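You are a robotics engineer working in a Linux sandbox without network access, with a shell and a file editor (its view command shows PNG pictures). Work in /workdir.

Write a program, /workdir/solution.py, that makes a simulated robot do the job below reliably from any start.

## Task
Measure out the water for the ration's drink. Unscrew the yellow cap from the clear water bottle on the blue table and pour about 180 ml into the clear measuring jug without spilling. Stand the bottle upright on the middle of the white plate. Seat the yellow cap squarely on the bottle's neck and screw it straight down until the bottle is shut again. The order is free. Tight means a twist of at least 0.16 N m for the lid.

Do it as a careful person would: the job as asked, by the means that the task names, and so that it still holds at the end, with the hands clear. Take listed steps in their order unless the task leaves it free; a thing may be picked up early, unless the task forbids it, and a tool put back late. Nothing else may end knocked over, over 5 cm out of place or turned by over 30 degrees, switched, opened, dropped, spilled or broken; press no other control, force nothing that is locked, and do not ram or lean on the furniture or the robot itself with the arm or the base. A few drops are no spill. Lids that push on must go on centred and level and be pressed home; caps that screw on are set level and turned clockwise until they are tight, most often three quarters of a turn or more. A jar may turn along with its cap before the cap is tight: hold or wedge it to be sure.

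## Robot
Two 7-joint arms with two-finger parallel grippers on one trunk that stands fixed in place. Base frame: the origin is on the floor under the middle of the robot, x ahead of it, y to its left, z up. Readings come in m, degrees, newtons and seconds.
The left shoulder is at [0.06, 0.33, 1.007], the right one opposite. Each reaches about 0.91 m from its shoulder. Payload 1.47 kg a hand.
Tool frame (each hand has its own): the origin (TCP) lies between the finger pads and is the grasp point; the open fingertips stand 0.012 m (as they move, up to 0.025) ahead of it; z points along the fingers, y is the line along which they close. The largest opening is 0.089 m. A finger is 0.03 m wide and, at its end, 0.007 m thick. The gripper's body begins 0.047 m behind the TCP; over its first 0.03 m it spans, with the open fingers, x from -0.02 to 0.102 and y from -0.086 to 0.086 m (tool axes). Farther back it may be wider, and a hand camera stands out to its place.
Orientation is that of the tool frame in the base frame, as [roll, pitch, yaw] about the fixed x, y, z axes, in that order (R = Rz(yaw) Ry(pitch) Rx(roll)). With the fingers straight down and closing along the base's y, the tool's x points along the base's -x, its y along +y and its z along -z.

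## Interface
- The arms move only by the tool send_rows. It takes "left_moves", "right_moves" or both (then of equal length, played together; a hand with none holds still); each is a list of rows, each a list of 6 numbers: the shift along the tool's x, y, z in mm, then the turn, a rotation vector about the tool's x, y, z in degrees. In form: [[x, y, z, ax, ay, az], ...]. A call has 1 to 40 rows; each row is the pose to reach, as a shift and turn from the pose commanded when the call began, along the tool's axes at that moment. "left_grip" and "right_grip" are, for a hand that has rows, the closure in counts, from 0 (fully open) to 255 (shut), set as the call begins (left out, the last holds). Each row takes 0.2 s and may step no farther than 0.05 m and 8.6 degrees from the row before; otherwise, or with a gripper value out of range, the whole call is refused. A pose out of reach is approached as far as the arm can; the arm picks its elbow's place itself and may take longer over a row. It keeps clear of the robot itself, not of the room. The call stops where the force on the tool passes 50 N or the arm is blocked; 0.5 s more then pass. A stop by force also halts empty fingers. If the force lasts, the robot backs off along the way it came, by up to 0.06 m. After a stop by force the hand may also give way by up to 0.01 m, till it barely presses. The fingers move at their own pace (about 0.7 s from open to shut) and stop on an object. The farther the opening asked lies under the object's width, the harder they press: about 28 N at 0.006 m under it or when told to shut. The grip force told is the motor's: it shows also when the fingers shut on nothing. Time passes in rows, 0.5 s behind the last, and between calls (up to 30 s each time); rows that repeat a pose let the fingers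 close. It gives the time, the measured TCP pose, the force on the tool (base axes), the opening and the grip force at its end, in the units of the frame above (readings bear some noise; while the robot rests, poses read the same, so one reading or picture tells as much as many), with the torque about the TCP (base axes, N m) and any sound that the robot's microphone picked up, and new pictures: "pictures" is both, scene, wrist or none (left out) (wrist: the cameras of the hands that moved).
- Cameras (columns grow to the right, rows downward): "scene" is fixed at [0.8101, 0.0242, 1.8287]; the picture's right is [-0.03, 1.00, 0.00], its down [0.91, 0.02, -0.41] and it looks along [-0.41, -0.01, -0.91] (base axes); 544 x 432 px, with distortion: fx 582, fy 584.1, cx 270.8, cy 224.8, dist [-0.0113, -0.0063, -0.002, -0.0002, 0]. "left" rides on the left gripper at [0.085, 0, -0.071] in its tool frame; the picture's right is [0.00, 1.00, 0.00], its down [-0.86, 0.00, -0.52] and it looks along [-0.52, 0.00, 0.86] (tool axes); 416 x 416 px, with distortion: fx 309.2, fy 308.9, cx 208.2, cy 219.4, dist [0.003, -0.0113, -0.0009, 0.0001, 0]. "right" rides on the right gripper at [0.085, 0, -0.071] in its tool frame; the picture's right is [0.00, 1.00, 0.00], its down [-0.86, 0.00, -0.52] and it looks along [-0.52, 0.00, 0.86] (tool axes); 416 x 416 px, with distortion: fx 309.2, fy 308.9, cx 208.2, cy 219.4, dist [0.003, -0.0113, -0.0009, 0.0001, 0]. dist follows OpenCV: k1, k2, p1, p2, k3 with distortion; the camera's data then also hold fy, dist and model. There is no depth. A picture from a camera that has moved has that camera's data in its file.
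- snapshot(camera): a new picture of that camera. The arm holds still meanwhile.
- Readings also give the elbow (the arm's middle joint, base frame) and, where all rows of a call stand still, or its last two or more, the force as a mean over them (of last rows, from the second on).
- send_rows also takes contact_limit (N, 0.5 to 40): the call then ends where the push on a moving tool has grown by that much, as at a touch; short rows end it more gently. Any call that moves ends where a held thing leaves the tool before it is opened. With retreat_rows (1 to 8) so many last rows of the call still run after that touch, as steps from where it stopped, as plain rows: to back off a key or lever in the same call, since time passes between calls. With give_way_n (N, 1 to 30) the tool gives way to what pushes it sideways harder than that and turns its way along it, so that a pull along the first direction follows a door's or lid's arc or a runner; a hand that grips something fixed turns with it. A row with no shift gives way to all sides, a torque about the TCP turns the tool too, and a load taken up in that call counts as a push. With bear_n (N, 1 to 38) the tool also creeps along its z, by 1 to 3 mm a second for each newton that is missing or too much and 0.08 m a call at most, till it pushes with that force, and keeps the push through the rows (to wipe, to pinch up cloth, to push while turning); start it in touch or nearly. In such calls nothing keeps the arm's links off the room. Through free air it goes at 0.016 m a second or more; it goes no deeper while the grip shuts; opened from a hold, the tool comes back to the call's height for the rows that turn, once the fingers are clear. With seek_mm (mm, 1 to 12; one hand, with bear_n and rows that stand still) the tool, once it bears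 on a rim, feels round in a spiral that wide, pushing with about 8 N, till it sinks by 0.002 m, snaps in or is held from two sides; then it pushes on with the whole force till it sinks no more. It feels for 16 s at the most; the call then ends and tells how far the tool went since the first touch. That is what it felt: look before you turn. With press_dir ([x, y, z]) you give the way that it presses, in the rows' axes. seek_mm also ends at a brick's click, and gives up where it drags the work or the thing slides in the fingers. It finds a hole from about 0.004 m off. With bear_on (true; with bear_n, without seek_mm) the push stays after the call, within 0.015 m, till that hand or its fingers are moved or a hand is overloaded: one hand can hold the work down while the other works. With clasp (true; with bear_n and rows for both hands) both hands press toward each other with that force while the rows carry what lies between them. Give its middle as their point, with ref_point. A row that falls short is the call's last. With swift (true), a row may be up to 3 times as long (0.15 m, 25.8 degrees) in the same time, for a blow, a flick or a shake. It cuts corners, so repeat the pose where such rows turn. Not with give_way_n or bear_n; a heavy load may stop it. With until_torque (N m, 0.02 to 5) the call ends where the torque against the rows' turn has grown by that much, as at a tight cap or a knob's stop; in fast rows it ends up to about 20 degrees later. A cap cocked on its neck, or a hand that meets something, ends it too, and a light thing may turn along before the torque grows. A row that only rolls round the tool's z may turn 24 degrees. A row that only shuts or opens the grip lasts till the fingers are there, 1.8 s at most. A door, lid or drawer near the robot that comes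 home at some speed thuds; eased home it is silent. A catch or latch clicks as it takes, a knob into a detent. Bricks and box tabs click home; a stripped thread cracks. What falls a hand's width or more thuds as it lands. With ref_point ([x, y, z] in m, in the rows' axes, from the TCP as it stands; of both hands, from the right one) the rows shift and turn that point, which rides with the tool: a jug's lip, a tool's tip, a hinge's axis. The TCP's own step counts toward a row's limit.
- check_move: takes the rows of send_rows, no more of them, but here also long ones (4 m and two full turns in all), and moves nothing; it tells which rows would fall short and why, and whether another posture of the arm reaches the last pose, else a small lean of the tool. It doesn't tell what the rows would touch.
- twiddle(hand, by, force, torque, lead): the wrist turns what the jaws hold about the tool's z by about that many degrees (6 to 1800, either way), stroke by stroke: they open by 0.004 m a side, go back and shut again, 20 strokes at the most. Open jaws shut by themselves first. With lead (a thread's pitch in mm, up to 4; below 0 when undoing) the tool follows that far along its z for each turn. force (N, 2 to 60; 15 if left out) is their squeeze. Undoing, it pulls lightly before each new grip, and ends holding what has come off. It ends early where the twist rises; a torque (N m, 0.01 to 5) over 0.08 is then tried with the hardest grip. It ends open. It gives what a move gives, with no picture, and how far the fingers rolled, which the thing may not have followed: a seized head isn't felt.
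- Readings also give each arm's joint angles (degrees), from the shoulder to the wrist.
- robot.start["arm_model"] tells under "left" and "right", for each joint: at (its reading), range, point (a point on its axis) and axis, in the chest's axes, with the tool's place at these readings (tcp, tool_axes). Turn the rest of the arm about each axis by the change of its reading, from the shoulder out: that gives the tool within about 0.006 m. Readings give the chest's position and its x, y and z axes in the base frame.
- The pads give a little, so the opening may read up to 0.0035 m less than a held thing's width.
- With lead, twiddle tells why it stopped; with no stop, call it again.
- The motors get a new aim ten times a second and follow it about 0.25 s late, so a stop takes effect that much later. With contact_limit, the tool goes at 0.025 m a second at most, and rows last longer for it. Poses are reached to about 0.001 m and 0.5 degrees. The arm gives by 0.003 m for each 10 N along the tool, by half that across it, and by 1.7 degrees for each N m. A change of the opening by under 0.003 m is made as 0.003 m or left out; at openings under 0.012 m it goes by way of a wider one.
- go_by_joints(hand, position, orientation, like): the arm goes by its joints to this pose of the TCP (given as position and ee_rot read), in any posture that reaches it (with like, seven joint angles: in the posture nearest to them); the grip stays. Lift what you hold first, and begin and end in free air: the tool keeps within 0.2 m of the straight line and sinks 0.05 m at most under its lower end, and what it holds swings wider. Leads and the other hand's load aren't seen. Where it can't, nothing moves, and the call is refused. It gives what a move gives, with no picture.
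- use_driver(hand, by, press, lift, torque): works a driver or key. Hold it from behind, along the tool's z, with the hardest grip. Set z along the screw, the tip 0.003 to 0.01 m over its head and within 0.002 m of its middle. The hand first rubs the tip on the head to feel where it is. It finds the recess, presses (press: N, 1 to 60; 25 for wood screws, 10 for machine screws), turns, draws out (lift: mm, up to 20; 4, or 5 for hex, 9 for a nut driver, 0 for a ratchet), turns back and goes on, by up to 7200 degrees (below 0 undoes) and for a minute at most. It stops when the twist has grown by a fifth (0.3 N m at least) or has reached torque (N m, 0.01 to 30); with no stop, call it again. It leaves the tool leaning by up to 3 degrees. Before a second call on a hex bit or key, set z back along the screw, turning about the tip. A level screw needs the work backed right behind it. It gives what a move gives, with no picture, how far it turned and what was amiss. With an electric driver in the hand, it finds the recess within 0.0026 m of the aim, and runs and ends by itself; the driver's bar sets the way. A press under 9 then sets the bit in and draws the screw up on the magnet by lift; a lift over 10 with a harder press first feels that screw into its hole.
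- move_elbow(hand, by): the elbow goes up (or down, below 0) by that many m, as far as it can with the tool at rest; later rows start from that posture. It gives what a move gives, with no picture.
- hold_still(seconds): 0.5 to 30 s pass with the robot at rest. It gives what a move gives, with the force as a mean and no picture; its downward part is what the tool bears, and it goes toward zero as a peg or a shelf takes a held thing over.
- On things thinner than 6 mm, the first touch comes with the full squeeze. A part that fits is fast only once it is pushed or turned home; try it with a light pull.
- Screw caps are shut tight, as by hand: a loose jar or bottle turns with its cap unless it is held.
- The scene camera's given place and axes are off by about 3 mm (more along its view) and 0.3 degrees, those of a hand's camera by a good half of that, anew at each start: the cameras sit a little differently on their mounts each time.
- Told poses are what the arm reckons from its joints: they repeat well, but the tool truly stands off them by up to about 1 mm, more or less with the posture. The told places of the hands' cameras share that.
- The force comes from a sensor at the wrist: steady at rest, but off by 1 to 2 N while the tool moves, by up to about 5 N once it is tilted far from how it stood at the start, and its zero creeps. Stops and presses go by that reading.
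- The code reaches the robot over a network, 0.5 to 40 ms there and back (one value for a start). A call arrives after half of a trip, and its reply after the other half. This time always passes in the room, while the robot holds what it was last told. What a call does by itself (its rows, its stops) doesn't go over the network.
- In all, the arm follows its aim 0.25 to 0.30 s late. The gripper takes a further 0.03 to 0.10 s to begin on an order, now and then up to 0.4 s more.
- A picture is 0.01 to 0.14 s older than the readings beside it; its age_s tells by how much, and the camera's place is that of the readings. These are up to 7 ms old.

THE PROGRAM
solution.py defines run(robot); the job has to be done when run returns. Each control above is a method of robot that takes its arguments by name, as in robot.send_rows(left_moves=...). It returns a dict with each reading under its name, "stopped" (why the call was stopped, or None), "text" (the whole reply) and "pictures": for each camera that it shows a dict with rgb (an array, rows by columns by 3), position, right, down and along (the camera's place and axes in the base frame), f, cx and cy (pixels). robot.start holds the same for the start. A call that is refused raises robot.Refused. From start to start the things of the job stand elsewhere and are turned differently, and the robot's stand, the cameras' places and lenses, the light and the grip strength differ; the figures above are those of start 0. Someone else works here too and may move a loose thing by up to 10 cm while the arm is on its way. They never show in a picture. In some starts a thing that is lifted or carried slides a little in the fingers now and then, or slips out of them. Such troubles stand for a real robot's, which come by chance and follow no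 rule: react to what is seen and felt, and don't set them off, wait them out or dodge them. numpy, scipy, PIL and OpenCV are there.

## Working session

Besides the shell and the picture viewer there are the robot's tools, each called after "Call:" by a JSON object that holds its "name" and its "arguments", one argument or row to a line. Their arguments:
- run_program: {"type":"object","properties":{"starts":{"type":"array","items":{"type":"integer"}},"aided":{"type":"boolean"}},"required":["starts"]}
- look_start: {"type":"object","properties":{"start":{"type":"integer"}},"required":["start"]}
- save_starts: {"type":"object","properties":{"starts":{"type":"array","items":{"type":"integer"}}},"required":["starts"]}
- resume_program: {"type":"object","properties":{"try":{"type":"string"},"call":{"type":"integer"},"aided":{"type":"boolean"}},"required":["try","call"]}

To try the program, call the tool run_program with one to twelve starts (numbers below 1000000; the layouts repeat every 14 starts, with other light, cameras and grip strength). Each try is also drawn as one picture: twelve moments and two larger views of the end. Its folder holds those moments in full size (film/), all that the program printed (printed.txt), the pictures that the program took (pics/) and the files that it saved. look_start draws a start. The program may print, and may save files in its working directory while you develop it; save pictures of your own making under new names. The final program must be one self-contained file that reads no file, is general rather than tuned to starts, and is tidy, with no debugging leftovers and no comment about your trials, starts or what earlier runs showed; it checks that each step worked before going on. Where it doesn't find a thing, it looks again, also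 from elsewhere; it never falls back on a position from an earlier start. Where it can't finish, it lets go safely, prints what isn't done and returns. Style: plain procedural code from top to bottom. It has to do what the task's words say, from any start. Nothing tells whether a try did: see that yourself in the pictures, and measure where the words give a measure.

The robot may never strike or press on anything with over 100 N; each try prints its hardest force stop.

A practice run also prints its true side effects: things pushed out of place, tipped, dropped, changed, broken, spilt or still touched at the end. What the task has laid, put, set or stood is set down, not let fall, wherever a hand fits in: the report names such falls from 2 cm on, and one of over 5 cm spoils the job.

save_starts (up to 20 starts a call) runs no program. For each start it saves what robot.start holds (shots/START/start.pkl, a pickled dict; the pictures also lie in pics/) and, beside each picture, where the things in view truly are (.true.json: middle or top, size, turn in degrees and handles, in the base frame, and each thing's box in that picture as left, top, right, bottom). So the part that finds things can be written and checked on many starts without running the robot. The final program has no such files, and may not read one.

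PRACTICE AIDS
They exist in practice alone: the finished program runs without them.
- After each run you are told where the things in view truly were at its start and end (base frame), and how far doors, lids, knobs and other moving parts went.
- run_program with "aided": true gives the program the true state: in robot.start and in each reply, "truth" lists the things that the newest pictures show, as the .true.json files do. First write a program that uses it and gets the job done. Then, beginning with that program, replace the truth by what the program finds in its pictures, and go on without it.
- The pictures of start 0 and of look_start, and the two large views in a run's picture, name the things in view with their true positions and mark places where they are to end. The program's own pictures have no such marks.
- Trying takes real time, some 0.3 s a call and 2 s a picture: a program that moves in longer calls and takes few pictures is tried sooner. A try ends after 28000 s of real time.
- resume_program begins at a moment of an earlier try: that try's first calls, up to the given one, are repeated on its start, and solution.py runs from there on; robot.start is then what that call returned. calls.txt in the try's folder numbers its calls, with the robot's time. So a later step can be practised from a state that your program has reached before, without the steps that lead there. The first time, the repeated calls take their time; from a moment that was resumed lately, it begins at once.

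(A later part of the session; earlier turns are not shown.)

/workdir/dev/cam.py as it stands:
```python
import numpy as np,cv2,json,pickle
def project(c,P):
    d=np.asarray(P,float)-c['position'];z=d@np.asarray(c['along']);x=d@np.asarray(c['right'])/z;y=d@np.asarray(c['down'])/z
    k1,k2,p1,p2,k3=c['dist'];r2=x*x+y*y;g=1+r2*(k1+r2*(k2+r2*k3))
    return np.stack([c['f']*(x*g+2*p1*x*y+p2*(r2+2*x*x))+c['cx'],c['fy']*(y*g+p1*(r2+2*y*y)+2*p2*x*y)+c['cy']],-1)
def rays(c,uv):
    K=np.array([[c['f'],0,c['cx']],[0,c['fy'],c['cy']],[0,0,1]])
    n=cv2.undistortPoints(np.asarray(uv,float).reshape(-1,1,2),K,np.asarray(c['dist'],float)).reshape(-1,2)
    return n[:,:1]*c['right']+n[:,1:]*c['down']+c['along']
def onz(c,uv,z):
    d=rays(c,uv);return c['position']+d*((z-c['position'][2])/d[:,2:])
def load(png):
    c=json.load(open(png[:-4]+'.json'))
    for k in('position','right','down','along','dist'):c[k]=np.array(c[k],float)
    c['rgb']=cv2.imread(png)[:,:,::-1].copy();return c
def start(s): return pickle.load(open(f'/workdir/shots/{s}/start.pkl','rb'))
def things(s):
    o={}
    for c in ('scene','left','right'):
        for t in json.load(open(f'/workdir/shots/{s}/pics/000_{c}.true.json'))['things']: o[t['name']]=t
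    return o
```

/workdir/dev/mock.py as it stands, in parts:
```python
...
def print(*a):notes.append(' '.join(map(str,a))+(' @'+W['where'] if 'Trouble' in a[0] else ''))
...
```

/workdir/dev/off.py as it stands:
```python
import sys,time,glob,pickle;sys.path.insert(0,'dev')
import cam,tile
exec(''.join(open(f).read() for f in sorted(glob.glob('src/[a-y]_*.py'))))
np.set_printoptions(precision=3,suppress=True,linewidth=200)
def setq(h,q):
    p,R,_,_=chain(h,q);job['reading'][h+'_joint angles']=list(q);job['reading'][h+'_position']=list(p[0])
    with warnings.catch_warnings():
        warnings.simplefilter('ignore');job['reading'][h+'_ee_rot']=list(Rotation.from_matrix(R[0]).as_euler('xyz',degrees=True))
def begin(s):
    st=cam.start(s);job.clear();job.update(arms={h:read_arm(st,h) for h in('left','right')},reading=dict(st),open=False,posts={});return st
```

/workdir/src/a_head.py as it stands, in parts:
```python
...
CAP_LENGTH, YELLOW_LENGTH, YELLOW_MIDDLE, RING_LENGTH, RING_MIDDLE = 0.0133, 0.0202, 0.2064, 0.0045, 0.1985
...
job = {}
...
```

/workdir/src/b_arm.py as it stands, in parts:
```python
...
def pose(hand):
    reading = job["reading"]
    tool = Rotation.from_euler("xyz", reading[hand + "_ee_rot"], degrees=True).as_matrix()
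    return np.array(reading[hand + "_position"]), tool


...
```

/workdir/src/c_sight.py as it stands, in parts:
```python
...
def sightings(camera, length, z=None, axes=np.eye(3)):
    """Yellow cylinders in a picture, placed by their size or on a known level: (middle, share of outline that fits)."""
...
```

Call:
{"name": "resume_program", "arguments": {
  "try": "040_start1011",
  "call": 28,
  "aided": true
}}

```text
start 1011: the program ran to its end; ended at 37 s after 3 calls; force stops 0; side effects: water bottle is still touched; picture: runs/042_start1011/film.png
truly, at the start (base frame, m): water bottle middle [0.729, -0.121, 0.856], turned 125.0 degrees; measuring jug middle [0.431, 0.252, 0.822], turned -119.0 degrees; side plate middle [0.787, -0.319, 0.76], turned -21.0 degrees
truly, at the end (base frame, m): water bottle middle [0.582, 0.018, 0.859], turned 139.0 degrees; measuring jug middle [0.431, 0.252, 0.822], turned -119.0 degrees; side plate middle [0.787, -0.319, 0.76], turned -21.0 degrees; lid middle [0.576, 0.005, 0.961], turned 139.0 degrees; pouch stand middle [0.743, 0.261, 0.8], turned 135.0 degrees; dial middle [0.587, 0.375, 0.798], turned to 0.0 degrees (shut 0.0, open 355.0); kitchen timer middle [0.587, 0.375, 0.767], turned -45.0 degrees; kitchen scale tare button middle [0.668, 0.427, 0.769], slid to -0.0 (shut 0.0, open 0.002)
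truly, parts that move: dial turns from 0 (shut) to 355 (open) degrees: 0 at the start, 0 to 0 on the way, 0 at the end; kitchen scale tare button slides from 0 (shut) to 2 (open) mm: -0 at the start, -0 to -0 on the way, -0 at the end
right water bottle [0.582, 0.018, 0.859] tilt 8 in tool [-10.2   0.1  -4.4] holder [-10.2   0.1  -4.4]
right lid [0.576, 0.005, 0.961] tilt 8 in tool [ -86.5 -283.1  225.2] holder [ 91.8   0.5 -18.7]
left water bottle [0.582, 0.018, 0.859] tilt 8 in tool [-10.2   0.1  -4.4] holder [-10.2   0.1  -4.4]
left lid [0.576, 0.005, 0.961] tilt 8 in tool [ -86.5 -283.1  225.2] holder [ 91.8   0.5 -18.7]
scene water bottle [0.582, 0.018, 0.859] tilt 8 in tool [-10.2   0.1  -4.4] holder [-10.2   0.1  -4.4]
scene lid [0.576, 0.005, 0.961] tilt 8 in tool [ -86.5 -283.1  225.2] holder [ 91.8   0.5 -18.7]
{'stopped': "stopped in row 23 (right hand): the force on the tool changed by as much as was asked; the commanded pose now lies on the row's line, as far along as the tool got", 'left_position': [0.4264, 0.2586, 1.1883], 'left_ee_rot': [-179.9, -1.8, -165.1], 'left_contact_force': [0.2, 0.2, -0.1], 'left_moment': [-0.03, 0.02, 0.0], 'left_opening': 0.0887, 'left_finger_force': 0.0, 'left_joint angles': [22.3, -14.5, -9.5, 94.7, -1.4, 101.1, -152.2], 'left_elbow': [0.0419, 0.3467, 1.304], 'right_position': [0.5838, 0.022, 0.8692], 'right_ee_rot': [-100.8, -90.0, -15.3], 'right_contact_force': [0.1, 0.2, -0.2], 'right_moment': [-0.16, -0.06, 0.05], 'right_opening': 0.0583, 'right_finger_force': 28.0, 'right_joint angles': [59.0, 42.6, -40.8, 124.4, 147.2, 88.1, -147.0], 'right_elbow': [0.2059, -0.1518, 1.196], "right joints allow a turn about the tool's z of": [340.0, -50.0]}
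```

Call:
{"name": "resume_program", "arguments": {
  "try": "040_start1011",
  "call": 29,
  "aided": true
}}

```text
start 1011: the program ran to its end; ended at 39 s after 3 calls; force stops 0; side effects: none; picture: runs/043_start1011/film.png
truly, at the start (base frame, m): water bottle middle [0.729, -0.121, 0.856], turned 125.0 degrees; measuring jug middle [0.431, 0.252, 0.822], turned -119.0 degrees; side plate middle [0.787, -0.319, 0.76], turned -21.0 degrees
truly, at the end (base frame, m): water bottle middle [0.588, 0.031, 0.856], turned 138.0 degrees; measuring jug middle [0.431, 0.252, 0.822], turned -119.0 degrees; side plate middle [0.787, -0.319, 0.76], turned -21.0 degrees; lid middle [0.588, 0.031, 0.96], turned 138.0 degrees; pouch stand middle [0.743, 0.261, 0.8], turned 135.0 degrees; dial middle [0.587, 0.375, 0.798], turned to 0.0 degrees (shut 0.0, open 355.0); kitchen timer middle [0.587, 0.375, 0.767], turned -45.0 degrees; kitchen scale tare button middle [0.668, 0.427, 0.769], slid to -0.0 (shut 0.0, open 0.002)
truly, parts that move: dial turns from 0 (shut) to 355 (open) degrees: 0 at the start, 0 to 0 on the way, 0 at the end; kitchen scale tare button slides from 0 (shut) to 2 (open) mm: -0 at the start, -0 to -0 on the way, -0 at the end
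right water bottle [0.588, 0.031, 0.856] tilt 0 in tool [-13.2  -0.2   9.9] holder [-13.2  -0.2   9.9]
right lid [0.588, 0.031, 0.96] tilt 0 in tool [-104.8 -261.1  225.6] holder [90.8 -0.2  9.9]
left water bottle [0.588, 0.031, 0.856] tilt 0 in tool [-13.2  -0.2   9.9] holder [-13.2  -0.2   9.9]
left lid [0.588, 0.031, 0.96] tilt 0 in tool [-104.8 -261.1  225.6] holder [90.8 -0.2  9.9]
scene water bottle [0.588, 0.031, 0.856] tilt 0 in tool [-13.2  -0.2   9.9] holder [-13.2  -0.2   9.9]
scene lid [0.588, 0.031, 0.96] tilt 0 in tool [-104.8 -261.1  225.6] holder [90.8 -0.2  9.9]
{'stopped': None, 'left_position': [0.4264, 0.2586, 1.1883], 'left_ee_rot': [-179.9, -1.8, -165.1], 'left_contact_force': [0.2, 0.1, 0.0], 'left_mean force': [0.13, 0.2, -0.04], 'left_moment': [-0.02, 0.02, 0.0], 'left_opening': 0.0887, 'left_finger_force': 0.0, 'left_joint angles': [22.3, -14.5, -9.5, 94.7, -1.4, 101.1, -152.2], 'left_elbow': [0.0419, 0.3469, 1.3039], 'right_position': [0.5838, 0.022, 0.8692], 'right_ee_rot': [-102.9, -90.0, -13.2], 'right_contact_force': [0.3, 0.1, 0.3], 'right_mean force': [0.19, 0.04, 0.2], 'right_moment': [-0.15, -0.08, 0.05], 'right_opening': 0.0887, 'right_finger_force': 0.0, 'right_joint angles': [59.0, 42.6, -40.8, 124.4, 147.2, 88.1, -147.0], 'right_elbow': [0.2058, -0.152, 1.1961], "right joints allow a turn about the tool's z of": [340.0, -50.0]}
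```

Call:
{"name": "resume_program", "arguments": {
  "try": "040_start1014",
  "call": 197,
  "aided": true
}}

```text
start 1014: the program ran to its end; ended at 294 s after 3 calls; force stops 0; side effects: water bottle is still touched; water bottle/cap is still touched; picture: runs/044_start1014/film.png
truly, at the start (base frame, m): water bottle middle [0.402, -0.421, 0.856], turned 132.0 degrees; measuring jug middle [0.513, -0.041, 0.822], turned -38.0 degrees; side plate middle [0.319, -0.669, 0.76], turned 138.0 degrees; lid middle [0.402, -0.421, 0.96], turned 132.0 degrees
truly, at the end (base frame, m): water bottle middle [0.305, -0.235, 0.857], turned 166.0 degrees; measuring jug middle [0.513, -0.041, 0.822], turned -38.0 degrees; side plate middle [0.319, -0.669, 0.76], turned 138.0 degrees; lid middle [0.305, -0.235, 0.963], turned -149.0 degrees; dial middle [0.68, -0.1, 0.798], turned to 0.0 degrees (shut 0.0, open 355.0); kitchen timer middle [0.68, -0.1, 0.767], turned -90.0 degrees; pouch stand middle [0.71, -0.29, 0.8], turned 90.0 degrees
truly, parts that move: dial turns from 0 (shut) to 355 (open) degrees: 0 at the start, 0 to 0 on the way, 0 at the end
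right water bottle [0.305, -0.235, 0.857] tilt 0 in tool [20.2 -0.4 -1. ] holder [20.2 -0.4 -1. ]
right lid [0.305, -0.235, 0.963] tilt 0 in tool [0.8 0.1 0.9] holder [126.2  -0.5  -0.8]
left water bottle [0.305, -0.235, 0.857] tilt 0 in tool [20.2 -0.4 -1. ] holder [20.2 -0.4 -1. ]
left lid [0.305, -0.235, 0.963] tilt 0 in tool [0.8 0.1 0.9] holder [126.2  -0.5  -0.8]
scene water bottle [0.305, -0.235, 0.857] tilt 0 in tool [20.2 -0.4 -1. ] holder [20.2 -0.4 -1. ]
scene lid [0.305, -0.235, 0.963] tilt 0 in tool [0.8 0.1 0.9] holder [126.2  -0.5  -0.8]
{'stopped': None, 'left_position': [0.3058, -0.2347, 0.9639], 'left_ee_rot': [-179.9, -0.3, -150.0], 'left_contact_force': [-0.9, -0.4, -1.1], 'left_moment': [-0.06, -0.02, 0.01], 'left_opening': 0.0308, 'left_finger_force': 28.0, 'left_joint angles': [46.4, 31.9, 28.0, 77.4, -14.6, 74.1, -75.3], 'left_elbow': [0.176, 0.1721, 1.2311], 'right_position': [0.3054, -0.234, 0.8368], 'right_ee_rot': [-26.0, -89.9, -62.9], 'right_contact_force': [0.4, 0.0, 0.3], 'right_moment': [-0.09, 0.03, -0.05], 'right_opening': 0.0588, 'right_finger_force': 27.2, 'right_joint angles': [-103.9, 57.1, 57.9, 153.2, 20.9, 60.2, -142.3], 'right_elbow': [0.0401, -0.5939, 1.1431], "left joints allow a turn about the tool's z of": [110.0, -270.0]}
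```

```bash
cd /workdir && python3 - <<'E'
import glob,re,numpy as np
for f in sorted(glob.glob('runs/0[123]*/log.txt')):
    L=open(f).read().splitlines()
    b=[];c=[]
    for l in L:
        m=re.search(r'~ true (water bottle|lid) inhand \[(.*)\] call (\d+)',l)
        if m:
            v=[int(float(x)) for x in m[2].split()]
            (b if m[1]=='water bottle' else c).append((int(m[3]),v))
    bb=[x for x in b if abs(x[1][0]-19)>6 or abs(x[1][3])>3 or abs(x[1][2])>10]
    cc=[x for x in c if abs(x[1][2]-17)>3 or abs(x[1][0])>3 or abs(x[1][3])>3]
    if bb or cc: print(f[5:-8],'B',bb[:5],'C',cc[:6])
print(len(glob.glob('runs/0[123]*/log.txt')))
E
```

```text
011_start2 B [(131, [12, 1, 4, 3]), (133, [12, 0, 5, 0])] C []
011_start4 B [(81, [-19, 1, -3, 11]), (83, [-19, 1, -4, 1]), (140, [20, 0, 15, -1]), (142, [14, 1, 13, 0]), (174, [20, 1, 15, 0])] C [(79, [0, 0, 13, 0])]
011_start6 B [(75, [-16, 0, -2, 9]), (77, [-16, 0, -2, 0])] C [(165, [0, 1, 12, 0])]
026_start4 B [(82, [11, 1, 5, 1])] C [(79, [0, 0, 12, 0]), (121, [0, 0, 8, -1])]
027_start10 B [] C [(153, [1, 0, 12, 1])]
027_start6 B [(95, [9, 0, -3, 4]), (97, [9, 0, -3, 0])] C []
028_start10 B [] C [(81, [-1, 0, 12, 0]), (156, [1, 0, 8, 1])]
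028_start12 B [] C [(72, [0, 0, 13, 0])]
028_start2 B [] C [(72, [0, 0, 12, 1])]
029_start17 B [(88, [1, 0, 11, 2]), (104, [14, 0, 16, 0]), (106, [10, 0, 17, 0]), (179, [16, 0, 16, 0]), (212, [12, 0, 0, 1])] C []
029_start21 B [(78, [10, 0, -1, 0])] C [(74, [-1, 0, 13, 2]), (150, [-1, 1, 10, 1])]
030_start17 B [(85, [9, 0, -3, 3]), (87, [9, 1, -3, 0])] C []
030_start24 B [] C [(150, [0, 1, 12, 0]), (152, [-1, 0, 5, 0])]
031_start32 B [(225, [26, -2, -1, 0])] C []
031_start34 B [(113, [11, -1, -4, 0])] C [(109, [-3, 0, 22, -1])]
031_start39 B [] C [(96, [5, 0, 15, -1]), (177, [4, 0, 14, 2])]
036_start207 B [] C [(78, [0, 0, 13, 0]), (156, [-1, 0, 10, 0])]
036_start217 B [(88, [-9, 0, -4, 0]), (90, [-11, 0, -7, 0]), (221, [10, 0, -3, 2])] C []
038_start302 B [(88, [-15, 0, -4, 0])] C [(100, [-1, 0, 12, -1])]
038_start304 B [(89, [-28, 1, -6, 6]), (92, [-29, 1, -7, 0]), (111, [10, 0, -3, 0])] C []
038_start305 B [] C [(159, [0, 1, 8, 2])]
039_start302 B [] C [(110, [0, -1, 8, 1])]
039_start303 B [] C [(119, [0, 0, 13, 1])]
87
```

```bash
cd /workdir && cat dev/t29.py | head -30; cat runs/038_start305/pics/003_left.json; ls runs/038_start305/pics | head -20; grep -n "def " dev/base.py dev/cam.py | head -20; grep -E "STOP|seat_cap|inhand" runs/038_start30[3-6]/log.txt | grep -E "left|lid|seat" | cut -c1-330
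```

```text
exec(open('dev/off.py').read())
import os
errs=[]
for s in sorted(int(d) for d in os.listdir('shots')):
    if len(sys.argv)>1 and str(s) not in sys.argv[1:]:continue
    st=begin(s);T=cam.things(s);cams=list(st['pictures'].values())
    ok=spot_everything(cams)
    tr={'bottle':T['water bottle']['centre'],'plate':T['side plate']['centre'],'jug':np.array(T['measuring jug']['centre'])-0.0135*heading(T['measuring jug']['yaw'])} if all(k in T for k in('water bottle','side plate','measuring jug')) else None
    if not ok or tr is None:
        print(s,s%14,'found' if ok else 'NOT FOUND',[k for k in('bottle','plate','jug') if k in job],list(T),[(n,len(neck_estimates(c))) for n,c in st['pictures'].items()]);continue
    e=[1000*apart(job[k],tr[k]) for k in('bottle','jug','plate')]+[1000*(job['table']-0.7495),1000*job['table doubt']];errs.append(e)
    if max(np.abs(e))>13:print(s,s%14,np.round(e))
print(np.percentile(np.abs(errs),[50,90,100],axis=0))
{"position": [0.2616, 0.1823, 1.3056], "right": [0.0055, 1.0, -0.0065], "down": [0.8587, -0.0013, 0.5124], "along": [0.5123, -0.0085, -0.8587], "f": 309.2, "cx": 208.2, "cy": 219.4, "fy": 308.9, "dist": [0.003, -0.0113, -0.0009, 0.0001, 0], "model": "radial", "age_s": 0.123}000_left.json
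000_left.png
000_right.json
000_right.png
000_scene.json
000_scene.png
001_scene.json
001_scene.png
002_right.json
002_right.png
003_left.json
003_left.png
009_left.json
009_left.png
018_right.json
018_right.png
019_left.json
019_left.png
020_left.json
020_left.png
dev/base.py:4:def pose(h):
dev/base.py:6:def note(tag,r,hands=('right','left'),full=False):
dev/base.py:12:def rows_to(h,way,step=0.03,turn=6):
dev/base.py:22:def move(h,p,R,tag='move',step=0.03,turn=6,grip=None,full=False,**kw):
dev/base.py:27:def grip(h,g,full=False,**kw):
dev/base.py:29:def jump(h,p,R,like,full=False):
dev/base.py:31:def down(yaw):
dev/base.py:33:def snap(c):
dev/base.py:35:def truth(r,name):
dev/cam.py:2:def project(c,P):
dev/cam.py:6:def rays(c,uv):
dev/cam.py:10:def onz(c,uv,z):
dev/cam.py:12:def load(png):
dev/cam.py:16:def start(s): return pickle.load(open(f'/workdir/shots/{s}/start.pkl','rb'))
dev/cam.py:17:def things(s):
runs/038_start303/log.txt:   call 41 send_rows left t 43.1 STOP stopped in row 13 (left hand): touch  [0.5367, 0.0562, 0.9917] [-0.1, -0.1, 0.5] [0.01, -0.02, 0.01] 0.0 None
runs/038_start303/log.txt:   call 46 twiddle left t 78.7 STOP it has come off its thread and is still held  [0.5367, 0.0565, 0.985] [-0.1, 0.3, -0.2] [-0.04, -0.01, 0.0] 0.0313 -311.0
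runs/038_start303/log.txt:    ~ true lid inhand [ 0.  0. 17. -0.] call 83
runs/038_start303/log.txt:   call 162 send_rows left t 235.8 STOP stopped in row 18 (left hand): touch  [0.5365, 0.0645, 0.9794] [-1.0, 0.1, 0.8] [-0.11, -0.09, -0.02] 0.0313 None
runs/038_start303/log.txt:seat_cap 154-167 t 241.2 
runs/038_start303/log.txt:   call 168 twiddle left t 275.8 STOP the twist at the wrist rose to the torque asked for  [0.5365, 0.0645, 0.9773] [0.0, -0.2, 0.4] [0.03, 0.01, -0.01] 0.0473 253.0
runs/038_start303/log.txt:   call 173 send_rows left t 283.9 STOP stopped in row 14 (left hand): touch  [0.5364, 0.0642, 0.9919] [0.0, 0.3, 0.8] [-0.02, 0.04, 0.0] 0.0 None
runs/038_start304/log.txt:   call 37 send_rows left t 39.5 STOP stopped in row 13 (left hand): touch  [0.5722, 0.0828, 0.9913] [-0.9, 0.7, 0.6] [-0.07, -0.06, 0.0] 0.0 None
runs/038_start304/log.txt:   call 42 twiddle left t 75.3 STOP it has come off its thread and is still held  [0.57, 0.0837, 0.9852] [-0.4, 0.3, -0.4] [-0.06, -0.05, 0.0] 0.0313 -321.0
runs/038_start304/log.txt:    ~ true lid inhand [ 0.  0. 17.  0.] call 87
runs/038_start304/log.txt:   call 185 send_rows left t 285.9 STOP stopped in row 19 (left hand): touch  [0.5806, 0.0969, 0.9784] [-0.7, 0.3, 0.1] [0.06, -0.09, 0.0] 0.031 None
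runs/038_start304/log.txt:seat_cap 177-190 t 291.3 
runs/038_start304/log.txt:   call 191 twiddle left t 317.4 STOP the twist at the wrist rose to the torque asked for  [0.5791, 0.0966, 0.9765] [0.1, -0.2, -0.5] [0.02, 0.03, -0.01] 0.0472 262.0
runs/038_start304/log.txt:   call 196 send_rows left t 325.6 STOP stopped in row 14 (left hand): touch  [0.5794, 0.0963, 0.9913] [-0.5, 0.0, 0.0] [0.04, -0.01, 0.0] 0.0 None
runs/038_start305/log.txt:   call 38 send_rows left t 41.0 STOP stopped in row 13 (left hand): touch  [0.517, -0.0055, 0.9928] [0.2, 0.0, 0.4] [0.03, 0.05, -0.01] 0.0 None
runs/038_start305/log.txt:   call 43 twiddle left t 76.4 STOP it has come off its thread and is still held  [0.5171, -0.0044, 0.9881] [0.3, -0.2, 0.0] [0.03, 0.04, -0.03] 0.0313 -311.0
runs/038_start305/log.txt:    ~ true lid inhand [ 2.  0. 14.  2.] call 82
runs/038_start305/log.txt:    ~ true lid inhand [-0.  1.  8.  2.] call 159
runs/038_start305/log.txt:   call 161 send_rows left t 241.1 STOP stopped in row 24 (left hand): touch  [0.5169, 0.0015, 0.9717] [0.6, -0.1, 0.5] [-0.05, 0.13, -0.01] 0.0313 None
runs/038_start305/log.txt:seat_cap 151-166 t 246.8 
runs/038_start305/log.txt:   call 167 twiddle left t 281.6 STOP the twist at the wrist rose to the torque asked for  [0.5171, 0.0021, 0.9784] [-0.1, 0.2, -0.1] [-0.04, 0.0, 0.0] 0.0464 256.0
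runs/038_start305/log.txt:   call 172 send_rows left t 289.7 STOP stopped in row 14 (left hand): touch  [0.5179, 0.0021, 0.9927] [-0.2, 0.3, 0.3] [0.0, 0.04, 0.01] 0.0 None
runs/038_start306/log.txt:   call 36 send_rows left t 38.5 STOP stopped in row 13 (left hand): touch  [0.5583, 0.014, 0.9909] [-0.4, -0.3, 0.8] [0.06, -0.06, 0.01] 0.0 None
runs/038_start306/log.txt:   call 41 twiddle left t 74.2 STOP it has come off its thread and is still held  [0.5593, 0.0139, 0.9851] [0.0, 0.0, -0.1] [0.0, 0.0, 0.01] 0.0314 -331.0
runs/038_start306/log.txt:    ~ true lid inhand [ 1.  0. 16. -0.] call 78
runs/038_start306/log.txt:   call 157 send_rows left t 232.9 STOP stopped in row 14 (left hand): touch  [0.5593, 0.0198, 0.9858] [-0.3, 0.1, 1.0] [0.01, 0.0, 0.01] 0.0314 None
runs/038_start306/log.txt:   call 158 send_rows left t 240.6 STOP stopped in row 3 (left hand): it sank and bears again, or is held from two sides; the commanded pose is now the measured one  [0.5604, 0.0231, 0.9797] [-0.2, -0.3, 0.8] [-0.04, 0.01, -0.01] 0.0314 None
runs/038_start306/log.txt:seat_cap 149-163 t 246.2 
runs/038_start306/log.txt:   call 164 twiddle left t 281.6 STOP the twist at the wrist rose to the torque asked for  [0.5587, 0.0201, 0.9761] [-0.1, -0.1, 0.1] [0.01, -0.01, 0.01] 0.0472 262.0
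runs/038_start306/log.txt:   call 169 send_rows left t 290.1 STOP stopped in row 14 (left hand): touch  [0.5591, 0.0199, 0.9911] [-0.4, 0.5, 1.1] [-0.07, -0.06, 0.0] 0.0 None
```

```bash
cd /workdir && cat dev/off.py; sed -n 10,20p dev/cam.py; cat > dev/t30.py <<'E'
exec(open('dev/off.py').read())
import glob,pickle
out=[]
for run in sorted(glob.glob('runs/0[23][0-9]_*')):
    try: calls=pickle.load(open(run+'/calls.pkl','rb'))
    except Exception: continue
    snaps=[(i,r) for i,(c,k,r) in enumerate(calls) if c=='snapshot' and k['camera']=='left']
    pics=[p for p in sorted(glob.glob(run+'/pics/*_left.png')) if '000_' not in p]
    if len(pics)<len(snaps): continue
    last=None;rows=[]
    for (i,r),p in zip(snaps,pics):
        rd={}
        for c,k,x in calls[:i+1]: rd.update(x)
        if not (rd.get('left_finger_force',0)>10 and 0.028<rd['left_opening']<0.034):continue
        t=[t for t in r.get('truth') or [] if t['name']=='lid']
        if not t: continue
        job['reading']=rd;P,R=pose('left');camera=cam.load(p)
        true=R.T@(np.array(t[0]['centre'])-P)
        f=[(s,R.T@(m-P)) for m,s in sightings(camera,CAP_LENGTH,None,-R) if np.linalg.norm(m-P)<0.05]
        if not f: print(p,'none');continue
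        s,m=max(f,key=lambda e:e[0]); rows.append([s,*(1000*(m-true)),*(1000*true)]);out.append((p,rows[-1]))
    if rows:
        rows=np.array(rows);print(run[5:],len(rows),'share',rows[:,0].min().round(2),'mean',rows[:,1:4].mean(0).round(1),'sd',rows[:,1:4].std(0).round(1),'last',rows[-1,1:].round(1))
pickle.dump(out,open('dev/t30.pkl','wb'))
E
python3 dev/t30.py
```

```text
import sys,time,glob,pickle;sys.path.insert(0,'dev')
import cam,tile
exec(''.join(open(f).read() for f in sorted(glob.glob('src/[a-y]_*.py'))))
np.set_printoptions(precision=3,suppress=True,linewidth=200)
def setq(h,q):
    p,R,_,_=chain(h,q);job['reading'][h+'_joint angles']=list(q);job['reading'][h+'_position']=list(p[0])
    with warnings.catch_warnings():
        warnings.simplefilter('ignore');job['reading'][h+'_ee_rot']=list(Rotation.from_matrix(R[0]).as_euler('xyz',degrees=True))
def begin(s):
    st=cam.start(s);job.clear();job.update(arms={h:read_arm(st,h) for h in('left','right')},reading=dict(st),open=False,posts={});return st
def onz(c,uv,z):
    d=rays(c,uv);return c['position']+d*((z-c['position'][2])/d[:,2:])
def load(png):
    c=json.load(open(png[:-4]+'.json'))
    for k in('position','right','down','along','dist'):c[k]=np.array(c[k],float)
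    c['rgb']=cv2.imread(png)[:,:,::-1].copy();return c
def start(s): return pickle.load(open(f'/workdir/shots/{s}/start.pkl','rb'))
def things(s):
    o={}
    for c in ('scene','left','right'):
        for t in json.load(open(f'/workdir/shots/{s}/pics/000_{c}.true.json'))['things']: o[t['name']]=t
026_start4 7 share 0.65 mean [ 2.2  1.5 -2.4] sd [1.3 0.1 1.3] last [ 1.1  1.5 -0.6 -0.1 -0.1  6.8]
026_start9 6 share 0.62 mean [ 0.6 -1.6  1.3] sd [0.9 0.2 0.6] last [-1.  -1.5  1.6  0.4 -0.2 15.5]
027_start10 6 share 0.69 mean [ 3.5  1.6 -1.1] sd [2.6 0.6 2. ] last [-1.4  0.6  3.1  0.7  0.2 12.1]
027_start11 7 share 0.69 mean [ 1.8 -0.2  2.5] sd [1.6 0.1 1.4] last [ 0.7 -0.1  2.8 -0.3  0.1 14.5]
027_start4 7 share 0.65 mean [ 3.   1.8 -2.8] sd [1.5 0.2 1.2] last [ 1.2  2.  -1.5  0.2 -0.5 15.5]
027_start6 6 share 0.71 mean [0.1 0.2 2.6] sd [1.1 0.4 1.1] last [-0.4 -0.7  1.4  0.   0.9 14.2]
028_start10 6 share 0.67 mean [ 3.1  1.3 -0.5] sd [2.  0.3 1.4] last [-0.6  0.8  2.3  0.8 -0.   7.6]
028_start12 6 share 0.65 mean [ 2.7 -1.1  0.2] sd [0.6 0.6 0.3] last [ 3.   0.3 -0.  -0.7 -0.6 11.8]
028_start2 6 share 0.69 mean [ 2.   0.2 -0.8] sd [1.4 0.5 1.6] last [-0.1 -0.2  1.8 -0.3  0.5 11.9]
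028_start4 6 share 0.65 mean [ 3.5  1.7 -2.9] sd [2.1 0.2 1.6] last [-0.6  1.8 -0.3  0.1  0.6 14.2]
029_start14 6 share 0.73 mean [ 2.3 -1.1 -2.4] sd [0.4 0.6 0.3] last [ 1.5  0.1 -2.2 -0.3 -0.5 15.2]
029_start15 6 share 0.71 mean [-0.1  0.3  0.9] sd [1.2 0.2 1.1] last [ 1.2  0.7 -0.2 -0.5 -0.1 15.5]
029_start16 6 share 0.67 mean [ 3.6 -1.5 -1.6] sd [2.1 0.4 1.7] last [-0.1 -0.9  1.2  0.2  0.3 14. ]
029_start17 10 share 0.67 mean [ 3.7  0.4 -3. ] sd [0.6 0.3 0.7] last [ 2.3  0.9 -1.6 -1.1 -0.7 14.8]
029_start20 6 share 0.62 mean [-2.7  0.7  3.3] sd [2.  0.3 2.1] last [-2.9  0.7  2.8  0.1 -0.3 15.2]
029_start21 6 share 0.71 mean [ 0.5 -1.2 -2.1] sd [1.1 0.5 0.3] last [-0.9 -0.3 -1.6 -0.4 -0.3 10. ]
029_start22 6 share 0.62 mean [ 1.4 -0.6 -1.2] sd [1.3 0.5 1.1] last [-0.3 -1.6  0.8 -0.9  0.1 15.6]
029_start27 6 share 0.9 mean [ 1.1 -0.8 -1.7] sd [0.7 0.5 0.4] last [ 2.5 -0.3 -2.1 -0.  -0.2 15.2]
029_start38 6 share 0.67 mean [ 0.6 -0.7 -0.8] sd [1.8 0.2 1.4] last [-2.3 -1.   1.8  0.4  0.3 15.4]
030_start17 6 share 0.67 mean [ 3.5  0.4 -3. ] sd [1.3 0.4 1.1] last [ 2.2  1.2 -2.  -0.5 -1.1 15.2]
030_start18 6 share 0.27 mean [ 2.4  0.9 -0.3] sd [0.6 0.4 1.4] last [ 1.4  1.1  2.6  0.2 -0.3 16.3]
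030_start19 6 share 0.65 mean [ 5.9  0.9 -5.4] sd [1.2 0.3 0.6] last [ 3.4  0.3 -4.2  0.3  0.2 16.8]
030_start20 6 share 0.58 mean [-3.5  0.4  3.2] sd [0.4 0.1 1.1] last [-2.8  0.3  1.2 -0.   0.1 15.7]
030_start23 6 share 0.6 mean [2.4 0.7 0.9] sd [0.6 0.6 0.5] last [ 1.3 -0.4  1.3  0.1  0.6 17.3]
030_start24 6 share 0.69 mean [ 5.6 -0.8  0.1] sd [1.9 0.1 1.9] last [ 2.5 -0.8  3.6 -0.5 -0.5  5.3]
030_start25 6 share 0.6 mean [ 3.1 -0.5 -0.6] sd [1.8 0.3 1.1] last [-0.3 -0.   1.1  0.1 -0.4 16.1]
030_start26 6 share 0.58 mean [ 1.5 -2.5 -3.2] sd [0.1 0.5 0.5] last [ 1.3 -3.6 -2.3 -0.3  0.7 13.7]
031_start31 6 share 0.6 mean [-1.4  0.9  2.4] sd [1.6 0.4 1.1] last [-3.4  1.7  4.1  0.  -0.1 15.4]
031_start32 7 share 0.67 mean [ 2.2 -0.4 -1.5] sd [1.7 0.3 1.9] last [ 0.7 -0.8  1.  -0.7 -0.1 15.6]
031_start33 4 share 0.62 mean [ 0.4 -0.1 -0.1] sd [0.6 0.2 0.5] last [-0.5  0.1  0.6  0.6 -0.1 16.9]
031_start34 10 share 0.6 mean [-2.1  0.6  0.8] sd [1.6 0.4 2. ] last [-0.7  0.8 -0.4 -3.1 -0.5 19.2]
031_start39 6 share 0.6 mean [ 1.4 -1.2  1.2] sd [1.1 0.2 1.1] last [-0.3 -1.5  2.5  4.   0.1 14. ]
031_start52 4 share 0.69 mean [ 2.3 -0.   2.8] sd [0.1 0.2 0.2] last [ 2.2 -0.1  2.9 -0.8  0.7 15.9]
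036_start207 6 share 0.71 mean [ 2.1 -1.3  0.7] sd [0.6 0.8 0.4] last [ 3.3  0.1 -0.2  0.3 -0.1  9.8]
036_start216 6 share 0.5 mean [ 2.2 -1.  -2.3] sd [2.5 0.2 2.2] last [-0.6 -0.9  0.7 -0.2 -0.1 17.2]
036_start217 10 share 0.81 mean [-3.1  1.5  2.1] sd [0.4 0.3 0.6] last [-3.8  0.7  3.6  0.7  0.4 13.7]
036_start222 6 share 0.62 mean [-1.3 -0.4  0.3] sd [1.5 0.3 1.3] last [ 2.  -0.3 -2.6  0.5  0.4 16.3]
036_start228 6 share 0.52 mean [ 5.7  0.2 -4.3] sd [2.1 0.4 2.2] last [ 1.3  0.2  0.6 -0.3 -0.2 16.6]
036_start237 6 share 0.67 mean [0.1 0.1 2.1] sd [1.7 0.4 1.1] last [ 3.6 -0.7  0.1  0.2  0.7 16.4]
036_start248 6 share 0.62 mean [ 4.6 -0.8 -1.3] sd [2.4 0.3 1.4] last [-0.8 -1.4  1.5  1.   0.  14.9]
036_start253 6 share 0.5 mean [ 1.7 -1.1  0.3] sd [2.  0.4 1.4] last [ 6.2 -0.7 -2.7 -0.   0.2 17.2]
036_start261 6 share 0.88 mean [ 1.3 -1.  -1.2] sd [1.1 1.  0.5] last [ 3.4  1.3 -1.5 -0.2 -0.7 16.2]
038_start211 6 share 0.69 mean [ 2.8 -0.9 -2. ] sd [1.3 0.6 1.4] last [ 2.7  0.1 -3.   0.7 -0.8 16.1]
038_start251 7 share 0.67 mean [0.6 2.5 5.8] sd [1.1 0.5 1.3] last [ 3.   1.3  2.7 -0.5  0.8 16.1]
038_start300 6 share 0.52 mean [ 4.2  0.6 -2.4] sd [1.3 0.9 1.5] last [ 1.8  2.5  0.7  0.1 -0.4 16.5]
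038_start301 6 share 0.71 mean [ 0.9 -0.3  1. ] sd [0.5 0.4 0.5] last [ 0.5 -1.1  1.9 -0.2  0.6 16.3]
038_start302 11 share 0.65 mean [-1.4  0.1  4.4] sd [3.2 0.4 2.8] last [ 0.4 -0.9  2.8 -0.6  0.4 11.9]
038_start303 6 share 0.67 mean [ 2.6 -0.2 -1.9] sd [0.7 0.1 0.4] last [ 3.5 -0.3 -2.6 -0.4  0.1 17.4]
038_start304 10 share 0.69 mean [ 2.6  0.7 -2.3] sd [1.2 0.2 1.4] last [-0.8  1.   1.6 -0.9 -0.4 15.8]
038_start305 6 share 0.54 mean [-0.2 -0.8 -1. ] sd [1.4 0.7 1. ] last [ 2.2 -1.3 -1.2 -0.4  1.1  8.2]
038_start306 6 share 0.75 mean [ 4.3  0.  -1.7] sd [0.7 0.7 0.4] last [ 5.6  1.6 -2.5  1.1 -0.4 16. ]
038_start307 7 share 0.62 mean [1.1 0.2 0. ] sd [1.1 0.5 1.2] last [ 3.4 -0.8 -2.4 -1.1  0.8 17.8]
038_start308 6 share 0.62 mean [ 2.7 -0.4 -1.7] sd [0.7 0.3 0.5] last [ 1.5  0.1 -1.5  0.  -0.2 16.5]
038_start309 7 share 0.6 mean [ 3.1  0.2 -3.1] sd [2.9 1.1 2.7] last [ 2.4 -0.7 -2.3 -0.1  0.6 15.8]
```

Call:
{"name": "resume_program", "arguments": {
  "try": "040_start1013",
  "call": 186,
  "aided": true
}}

```text
start 1013: the program ran to its end; ended at 293 s after 3 calls; force stops 0; side effects: water bottle is still touched; water bottle/cap is still touched; picture: runs/045_start1013/film.png
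truly, at the start (base frame, m): water bottle middle [0.559, -0.066, 0.856], turned 42.0 degrees; measuring jug middle [0.504, 0.232, 0.822], turned -165.0 degrees; side plate middle [0.842, -0.325, 0.76], turned 17.0 degrees; lid middle [0.559, -0.066, 0.96], turned 42.0 degrees
truly, at the end (base frame, m): water bottle middle [0.537, -0.034, 0.857], turned 46.0 degrees; measuring jug middle [0.504, 0.232, 0.822], turned -165.0 degrees; side plate middle [0.842, -0.325, 0.76], turned 17.0 degrees; lid middle [0.537, -0.034, 0.97], turned 86.0 degrees; pouch stand middle [0.813, 0.261, 0.8], turned 135.0 degrees; dial middle [0.658, 0.375, 0.798], turned to 0.0 degrees (shut 0.0, open 355.0); kitchen timer middle [0.658, 0.375, 0.767], turned -45.0 degrees
truly, parts that move: dial turns from 0 (shut) to 355 (open) degrees: 0 at the start, 0 to 0 on the way, 0 at the end
right water bottle [0.537, -0.034, 0.857] tilt 0 in tool [18.8  0.   2.6] holder [18.8  0.   2.6]
right lid [0.537, -0.034, 0.97] tilt 0 in tool [-0.2  0.3 13.9] holder [ 1.318e+02 -1.000e-01  2.800e+00]
left water bottle [0.537, -0.034, 0.857] tilt 0 in tool [18.8  0.   2.6] holder [18.8  0.   2.6]
left lid [0.537, -0.034, 0.97] tilt 0 in tool [-0.2  0.3 13.9] holder [ 1.318e+02 -1.000e-01  2.800e+00]
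scene water bottle [0.537, -0.034, 0.857] tilt 0 in tool [18.8  0.   2.6] holder [18.8  0.   2.6]
scene lid [0.537, -0.034, 0.97] tilt 0 in tool [-0.2  0.3 13.9] holder [ 1.318e+02 -1.000e-01  2.800e+00]
{'stopped': "stopped in row 15 (left hand): the force on the tool changed by as much as was asked; the commanded pose now lies on the row's line, as far along as the tool got", 'left_position': [0.5372, -0.0343, 0.9839], 'left_ee_rot': [-180.0, -0.2, -120.0], 'left_contact_force': [0.0, 0.1, 0.4], 'left_moment': [0.0, 0.04, -0.01], 'left_opening': 0.0309, 'left_finger_force': 27.4, 'left_joint angles': [23.0, 26.6, 19.0, 80.1, -8.5, 74.7, -77.6], 'left_elbow': [0.215, 0.246, 1.2471], 'right_position': [0.537, -0.0366, 0.8382], 'right_ee_rot': [-38.6, -89.9, -50.4], 'right_contact_force': [-1.0, 0.9, -1.0], 'right_moment': [0.35, 0.0, -0.18], 'right_opening': 0.0588, 'right_finger_force': 27.5, 'right_joint angles': [40.0, 52.0, -39.0, 113.5, 114.2, 111.9, -150.2], 'right_elbow': [0.277, -0.191, 1.1549], "left joints allow a turn about the tool's z of": [110.0, -270.0]}
```

Call:
{"name": "resume_program", "arguments": {
  "try": "040_start1013",
  "call": 187,
  "aided": true
}}

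```text
start 1013: the program ran to its end; ended at 311 s after 3 calls; force stops 0; side effects: water bottle is still touched; water bottle/cap is still touched; picture: runs/046_start1013/film.png
truly, at the start (base frame, m): water bottle middle [0.559, -0.066, 0.856], turned 42.0 degrees; measuring jug middle [0.504, 0.232, 0.822], turned -165.0 degrees; side plate middle [0.842, -0.325, 0.76], turned 17.0 degrees; lid middle [0.559, -0.066, 0.96], turned 42.0 degrees
truly, at the end (base frame, m): water bottle middle [0.535, -0.032, 0.857], turned 47.0 degrees; measuring jug middle [0.504, 0.232, 0.822], turned -165.0 degrees; side plate middle [0.842, -0.325, 0.76], turned 17.0 degrees; lid middle [0.533, -0.031, 0.963], turned 86.0 degrees; pouch stand middle [0.813, 0.261, 0.8], turned 135.0 degrees; dial middle [0.658, 0.375, 0.798], turned to 0.0 degrees (shut 0.0, open 355.0); kitchen timer middle [0.658, 0.375, 0.767], turned -45.0 degrees
truly, parts that move: dial turns from 0 (shut) to 355 (open) degrees: 0 at the start, 0 to 0 on the way, 0 at the end
right water bottle [0.535, -0.032, 0.857] tilt 1 in tool [18.6  0.3  2.5] holder [18.6  0.3  2.5]
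right lid [0.533, -0.031, 0.963] tilt 1 in tool [-0.6 -0.3 14.7] holder [ 1.246e+02 -1.000e-01  2.500e+00]
left water bottle [0.535, -0.032, 0.857] tilt 1 in tool [18.6  0.3  2.5] holder [18.6  0.3  2.5]
left lid [0.533, -0.031, 0.963] tilt 1 in tool [-0.6 -0.3 14.7] holder [ 1.246e+02 -1.000e-01  2.500e+00]
scene water bottle [0.535, -0.032, 0.857] tilt 1 in tool [18.6  0.3  2.5] holder [18.6  0.3  2.5]
scene lid [0.533, -0.031, 0.963] tilt 1 in tool [-0.6 -0.3 14.7] holder [ 1.246e+02 -1.000e-01  2.500e+00]
{'stopped': None, 'left_position': [0.5322, -0.0312, 0.9777], 'left_ee_rot': [-178.7, -0.2, -120.0], 'left_contact_force': [6.0, -3.8, 6.9], 'left_mean force': [-0.3, -0.03, 7.22], 'left_moment': [-0.25, -0.15, 0.02], 'left_opening': 0.0309, 'left_finger_force': 28.2, 'left_joint angles': [22.1, 24.2, 19.5, 85.0, -8.3, 70.9, -77.5], 'left_elbow': [0.207, 0.252, 1.254], 'right_position': [0.535, -0.0347, 0.8384], 'right_ee_rot': [124.1, -89.0, 147.2], 'right_contact_force': [-6.5, 1.3, -1.2], 'right_mean force': [-1.16, 0.5, -1.62], 'right_moment': [-0.09, -0.59, -0.19], 'right_opening': 0.0588, 'right_finger_force': 28.0, 'right_joint angles': [40.6, 51.5, -39.3, 113.8, 113.8, 111.2, -151.0], 'right_elbow': [0.275, -0.189, 1.1568], "left joints allow a turn about the tool's z of": [120.0, -260.0]}
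```

```bash
cd /workdir && grep -hE "send_rows left.*STOP.*(sank|felt|feel|spiral|gave|drag)" runs/0[23]*/log.txt | sed 's/.*(left hand): //' | sed 's/;.*//' | sort | uniq -c; for f in runs/03[0168]*/log.txt; do grep -B3 -E "^seat_cap" $f | grep -E "inhand|STOP" | sed -E 's/stopped in row [0-9]+ \(left hand\): //; s/, or is held.*one//' | cut -c1-110 | tr '\n' '|'; echo; done | grep sank
```

```text
     14 it sank and bears again, or is held from two sides
   call 157 send_rows left t 228.8 STOP touch  [0.5626, 0.0256, 0.9833] [-0.1, 0.2, 0.2] [-0.02, 0.01, 0.0] 0.|   call 158 send_rows left t 236.1 STOP it sank and bears again|
   call 183 send_rows left t 265.1 STOP touch  [0.5828, 0.0164, 0.9847] [-0.4, 0.0, 0.4] [0.01, -0.03, 0.0] 0.|   call 184 send_rows left t 270.3 STOP it sank and bears again|
   call 179 send_rows left t 278.2 STOP touch  [0.5193, 0.0016, 0.9835] [-0.3, 0.4, 0.8] [-0.01, -0.03, -0.01]|   call 180 send_rows left t 290.1 STOP it sank and bears again|
   call 184 send_rows left t 289.4 STOP touch  [0.622, 0.053, 0.984] [0.1, -0.3, 0.7] [0.03, 0.02, 0.01] 0.031|   call 185 send_rows left t 297.0 STOP it sank and bears again|
   call 159 send_rows left t 236.4 STOP touch  [0.5581, 0.0172, 0.9862] [0.0, 0.1, 0.8] [0.02, 0.03, 0.0] 0.03|   call 160 send_rows left t 244.1 STOP it sank and bears again|
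   call 160 send_rows left t 241.4 STOP touch  [0.5337, 0.0594, 0.9859] [0.0, -0.1, 0.7] [0.05, 0.04, 0.0] 0.0|   call 161 send_rows left t 250.3 STOP it sank and bears again|
   call 163 send_rows left t 239.4 STOP touch  [0.358, -0.2141, 0.9861] [0.4, 0.5, 1.1] [-0.05, 0.05, -0.01] 0|   call 164 send_rows left t 247.6 STOP it sank and bears again|
   call 179 send_rows left t 261.7 STOP touch  [0.5019, -0.0856, 0.9857] [0.3, -0.2, 0.7] [-0.02, 0.03, 0.0] 0|   call 180 send_rows left t 269.1 STOP it sank and bears again|
   call 185 send_rows left t 270.3 STOP touch  [0.3391, -0.19, 0.9859] [-0.4, 0.2, 0.8] [0.03, -0.04, -0.01] 0|   call 186 send_rows left t 277.7 STOP it sank and bears again|
   call 157 send_rows left t 232.9 STOP touch  [0.5593, 0.0198, 0.9858] [-0.3, 0.1, 1.0] [0.01, 0.0, 0.01] 0.0|   call 158 send_rows left t 240.6 STOP it sank and bears again|
   call 180 send_rows left t 265.7 STOP touch  [0.5033, -0.1029, 0.9871] [0.2, 0.1, 0.5] [-0.02, 0.03, 0.0] 0.|   call 181 send_rows left t 272.7 STOP it sank and bears again|
```

```bash
cd /workdir && python3 - <<'E'
import glob,pickle,numpy as np,warnings
from scipy.spatial.transform import Rotation
warnings.simplefilter('ignore');np.set_printoptions(precision=1,suppress=True,linewidth=200)
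out=[]
for run in sorted(glob.glob('runs/03[0168]_*')):
    calls=pickle.load(open(run+'/calls.pkl','rb'));prev=None
    for i,(c,k,r) in enumerate(calls):
        if 'right_position' not in r: continue
        if prev and c=='send_rows' and 'right_moves' in k and r['right_finger_force']>10 and len(k['right_moves'])>8 and 'contact_limit' not in k:
            R0,R1=(Rotation.from_euler('xyz',x['right_ee_rot'],degrees=True).as_matrix() for x in(prev,r))
            if R0[2,0]>0.98 and R1[2,0]>0.98:
                f0,f1=np.array(prev['right_contact_force']),np.array(r['right_contact_force'])
                out.append([np.degrees(Rotation.from_matrix(R0.T@R1).magnitude()),np.linalg.norm((f1-f0)[:2]),(f1-f0)[2],np.linalg.norm(f1[:2]),prev['right_position'][2]*1000,r['right_position'][2]*1000,len(k['right_moves'])])
        prev=r
out=np.array(out);print(len(out));print(np.percentile(out,[0,10,50,90,99,100],axis=0))
print(out[np.argsort(-out[:,1])[:12]])
E
```

```text
126
[[   0.1    0.    -7.4    0.   835.3  897.1    9. ]
 [   2.6    0.1   -3.7    0.2  836.8  898.6   21. ]
 [  18.9    0.4   -1.4    0.6  838.2  905.5   31. ]
 [  55.4    1.     0.3    2.4 1031.8 1031.5   40. ]
 [  66.8    2.4    1.     4.1 1032.5 1032.6   40. ]
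 [  79.9    2.8    7.7    5.4 1032.8 1032.7   40. ]]
[[  66.9    2.8   -0.4    5.4  836.6 1003.3   40. ]
 [  47.5    2.6    0.4    2.7  838.   910.3   28. ]
 [  79.9    1.8   -4.2    1.   835.3 1032.    40. ]
 [  17.8    1.5   -7.4    0.9  837.7 1030.8   34. ]
 [  15.8    1.3   -2.9    2.5  838.7 1030.1   39. ]
 [  30.     1.2   -3.9    0.8  842.3  904.3   23. ]
 [  66.3    1.2   -4.3    1.3  839.3 1032.6   39. ]
 [  52.     1.2   -1.2    1.2  838.7  914.3   36. ]
 [  41.2    1.2   -2.3    0.5  837.5  908.3   25. ]
 [  32.2    1.1   -4.3    0.6  840.  1029.1   39. ]
 [  42.2    1.     0.3    1.1 1030.5  897.4   36. ]
 [  41.4    1.     7.7    2.4 1031.6  907.2   36. ]]
```

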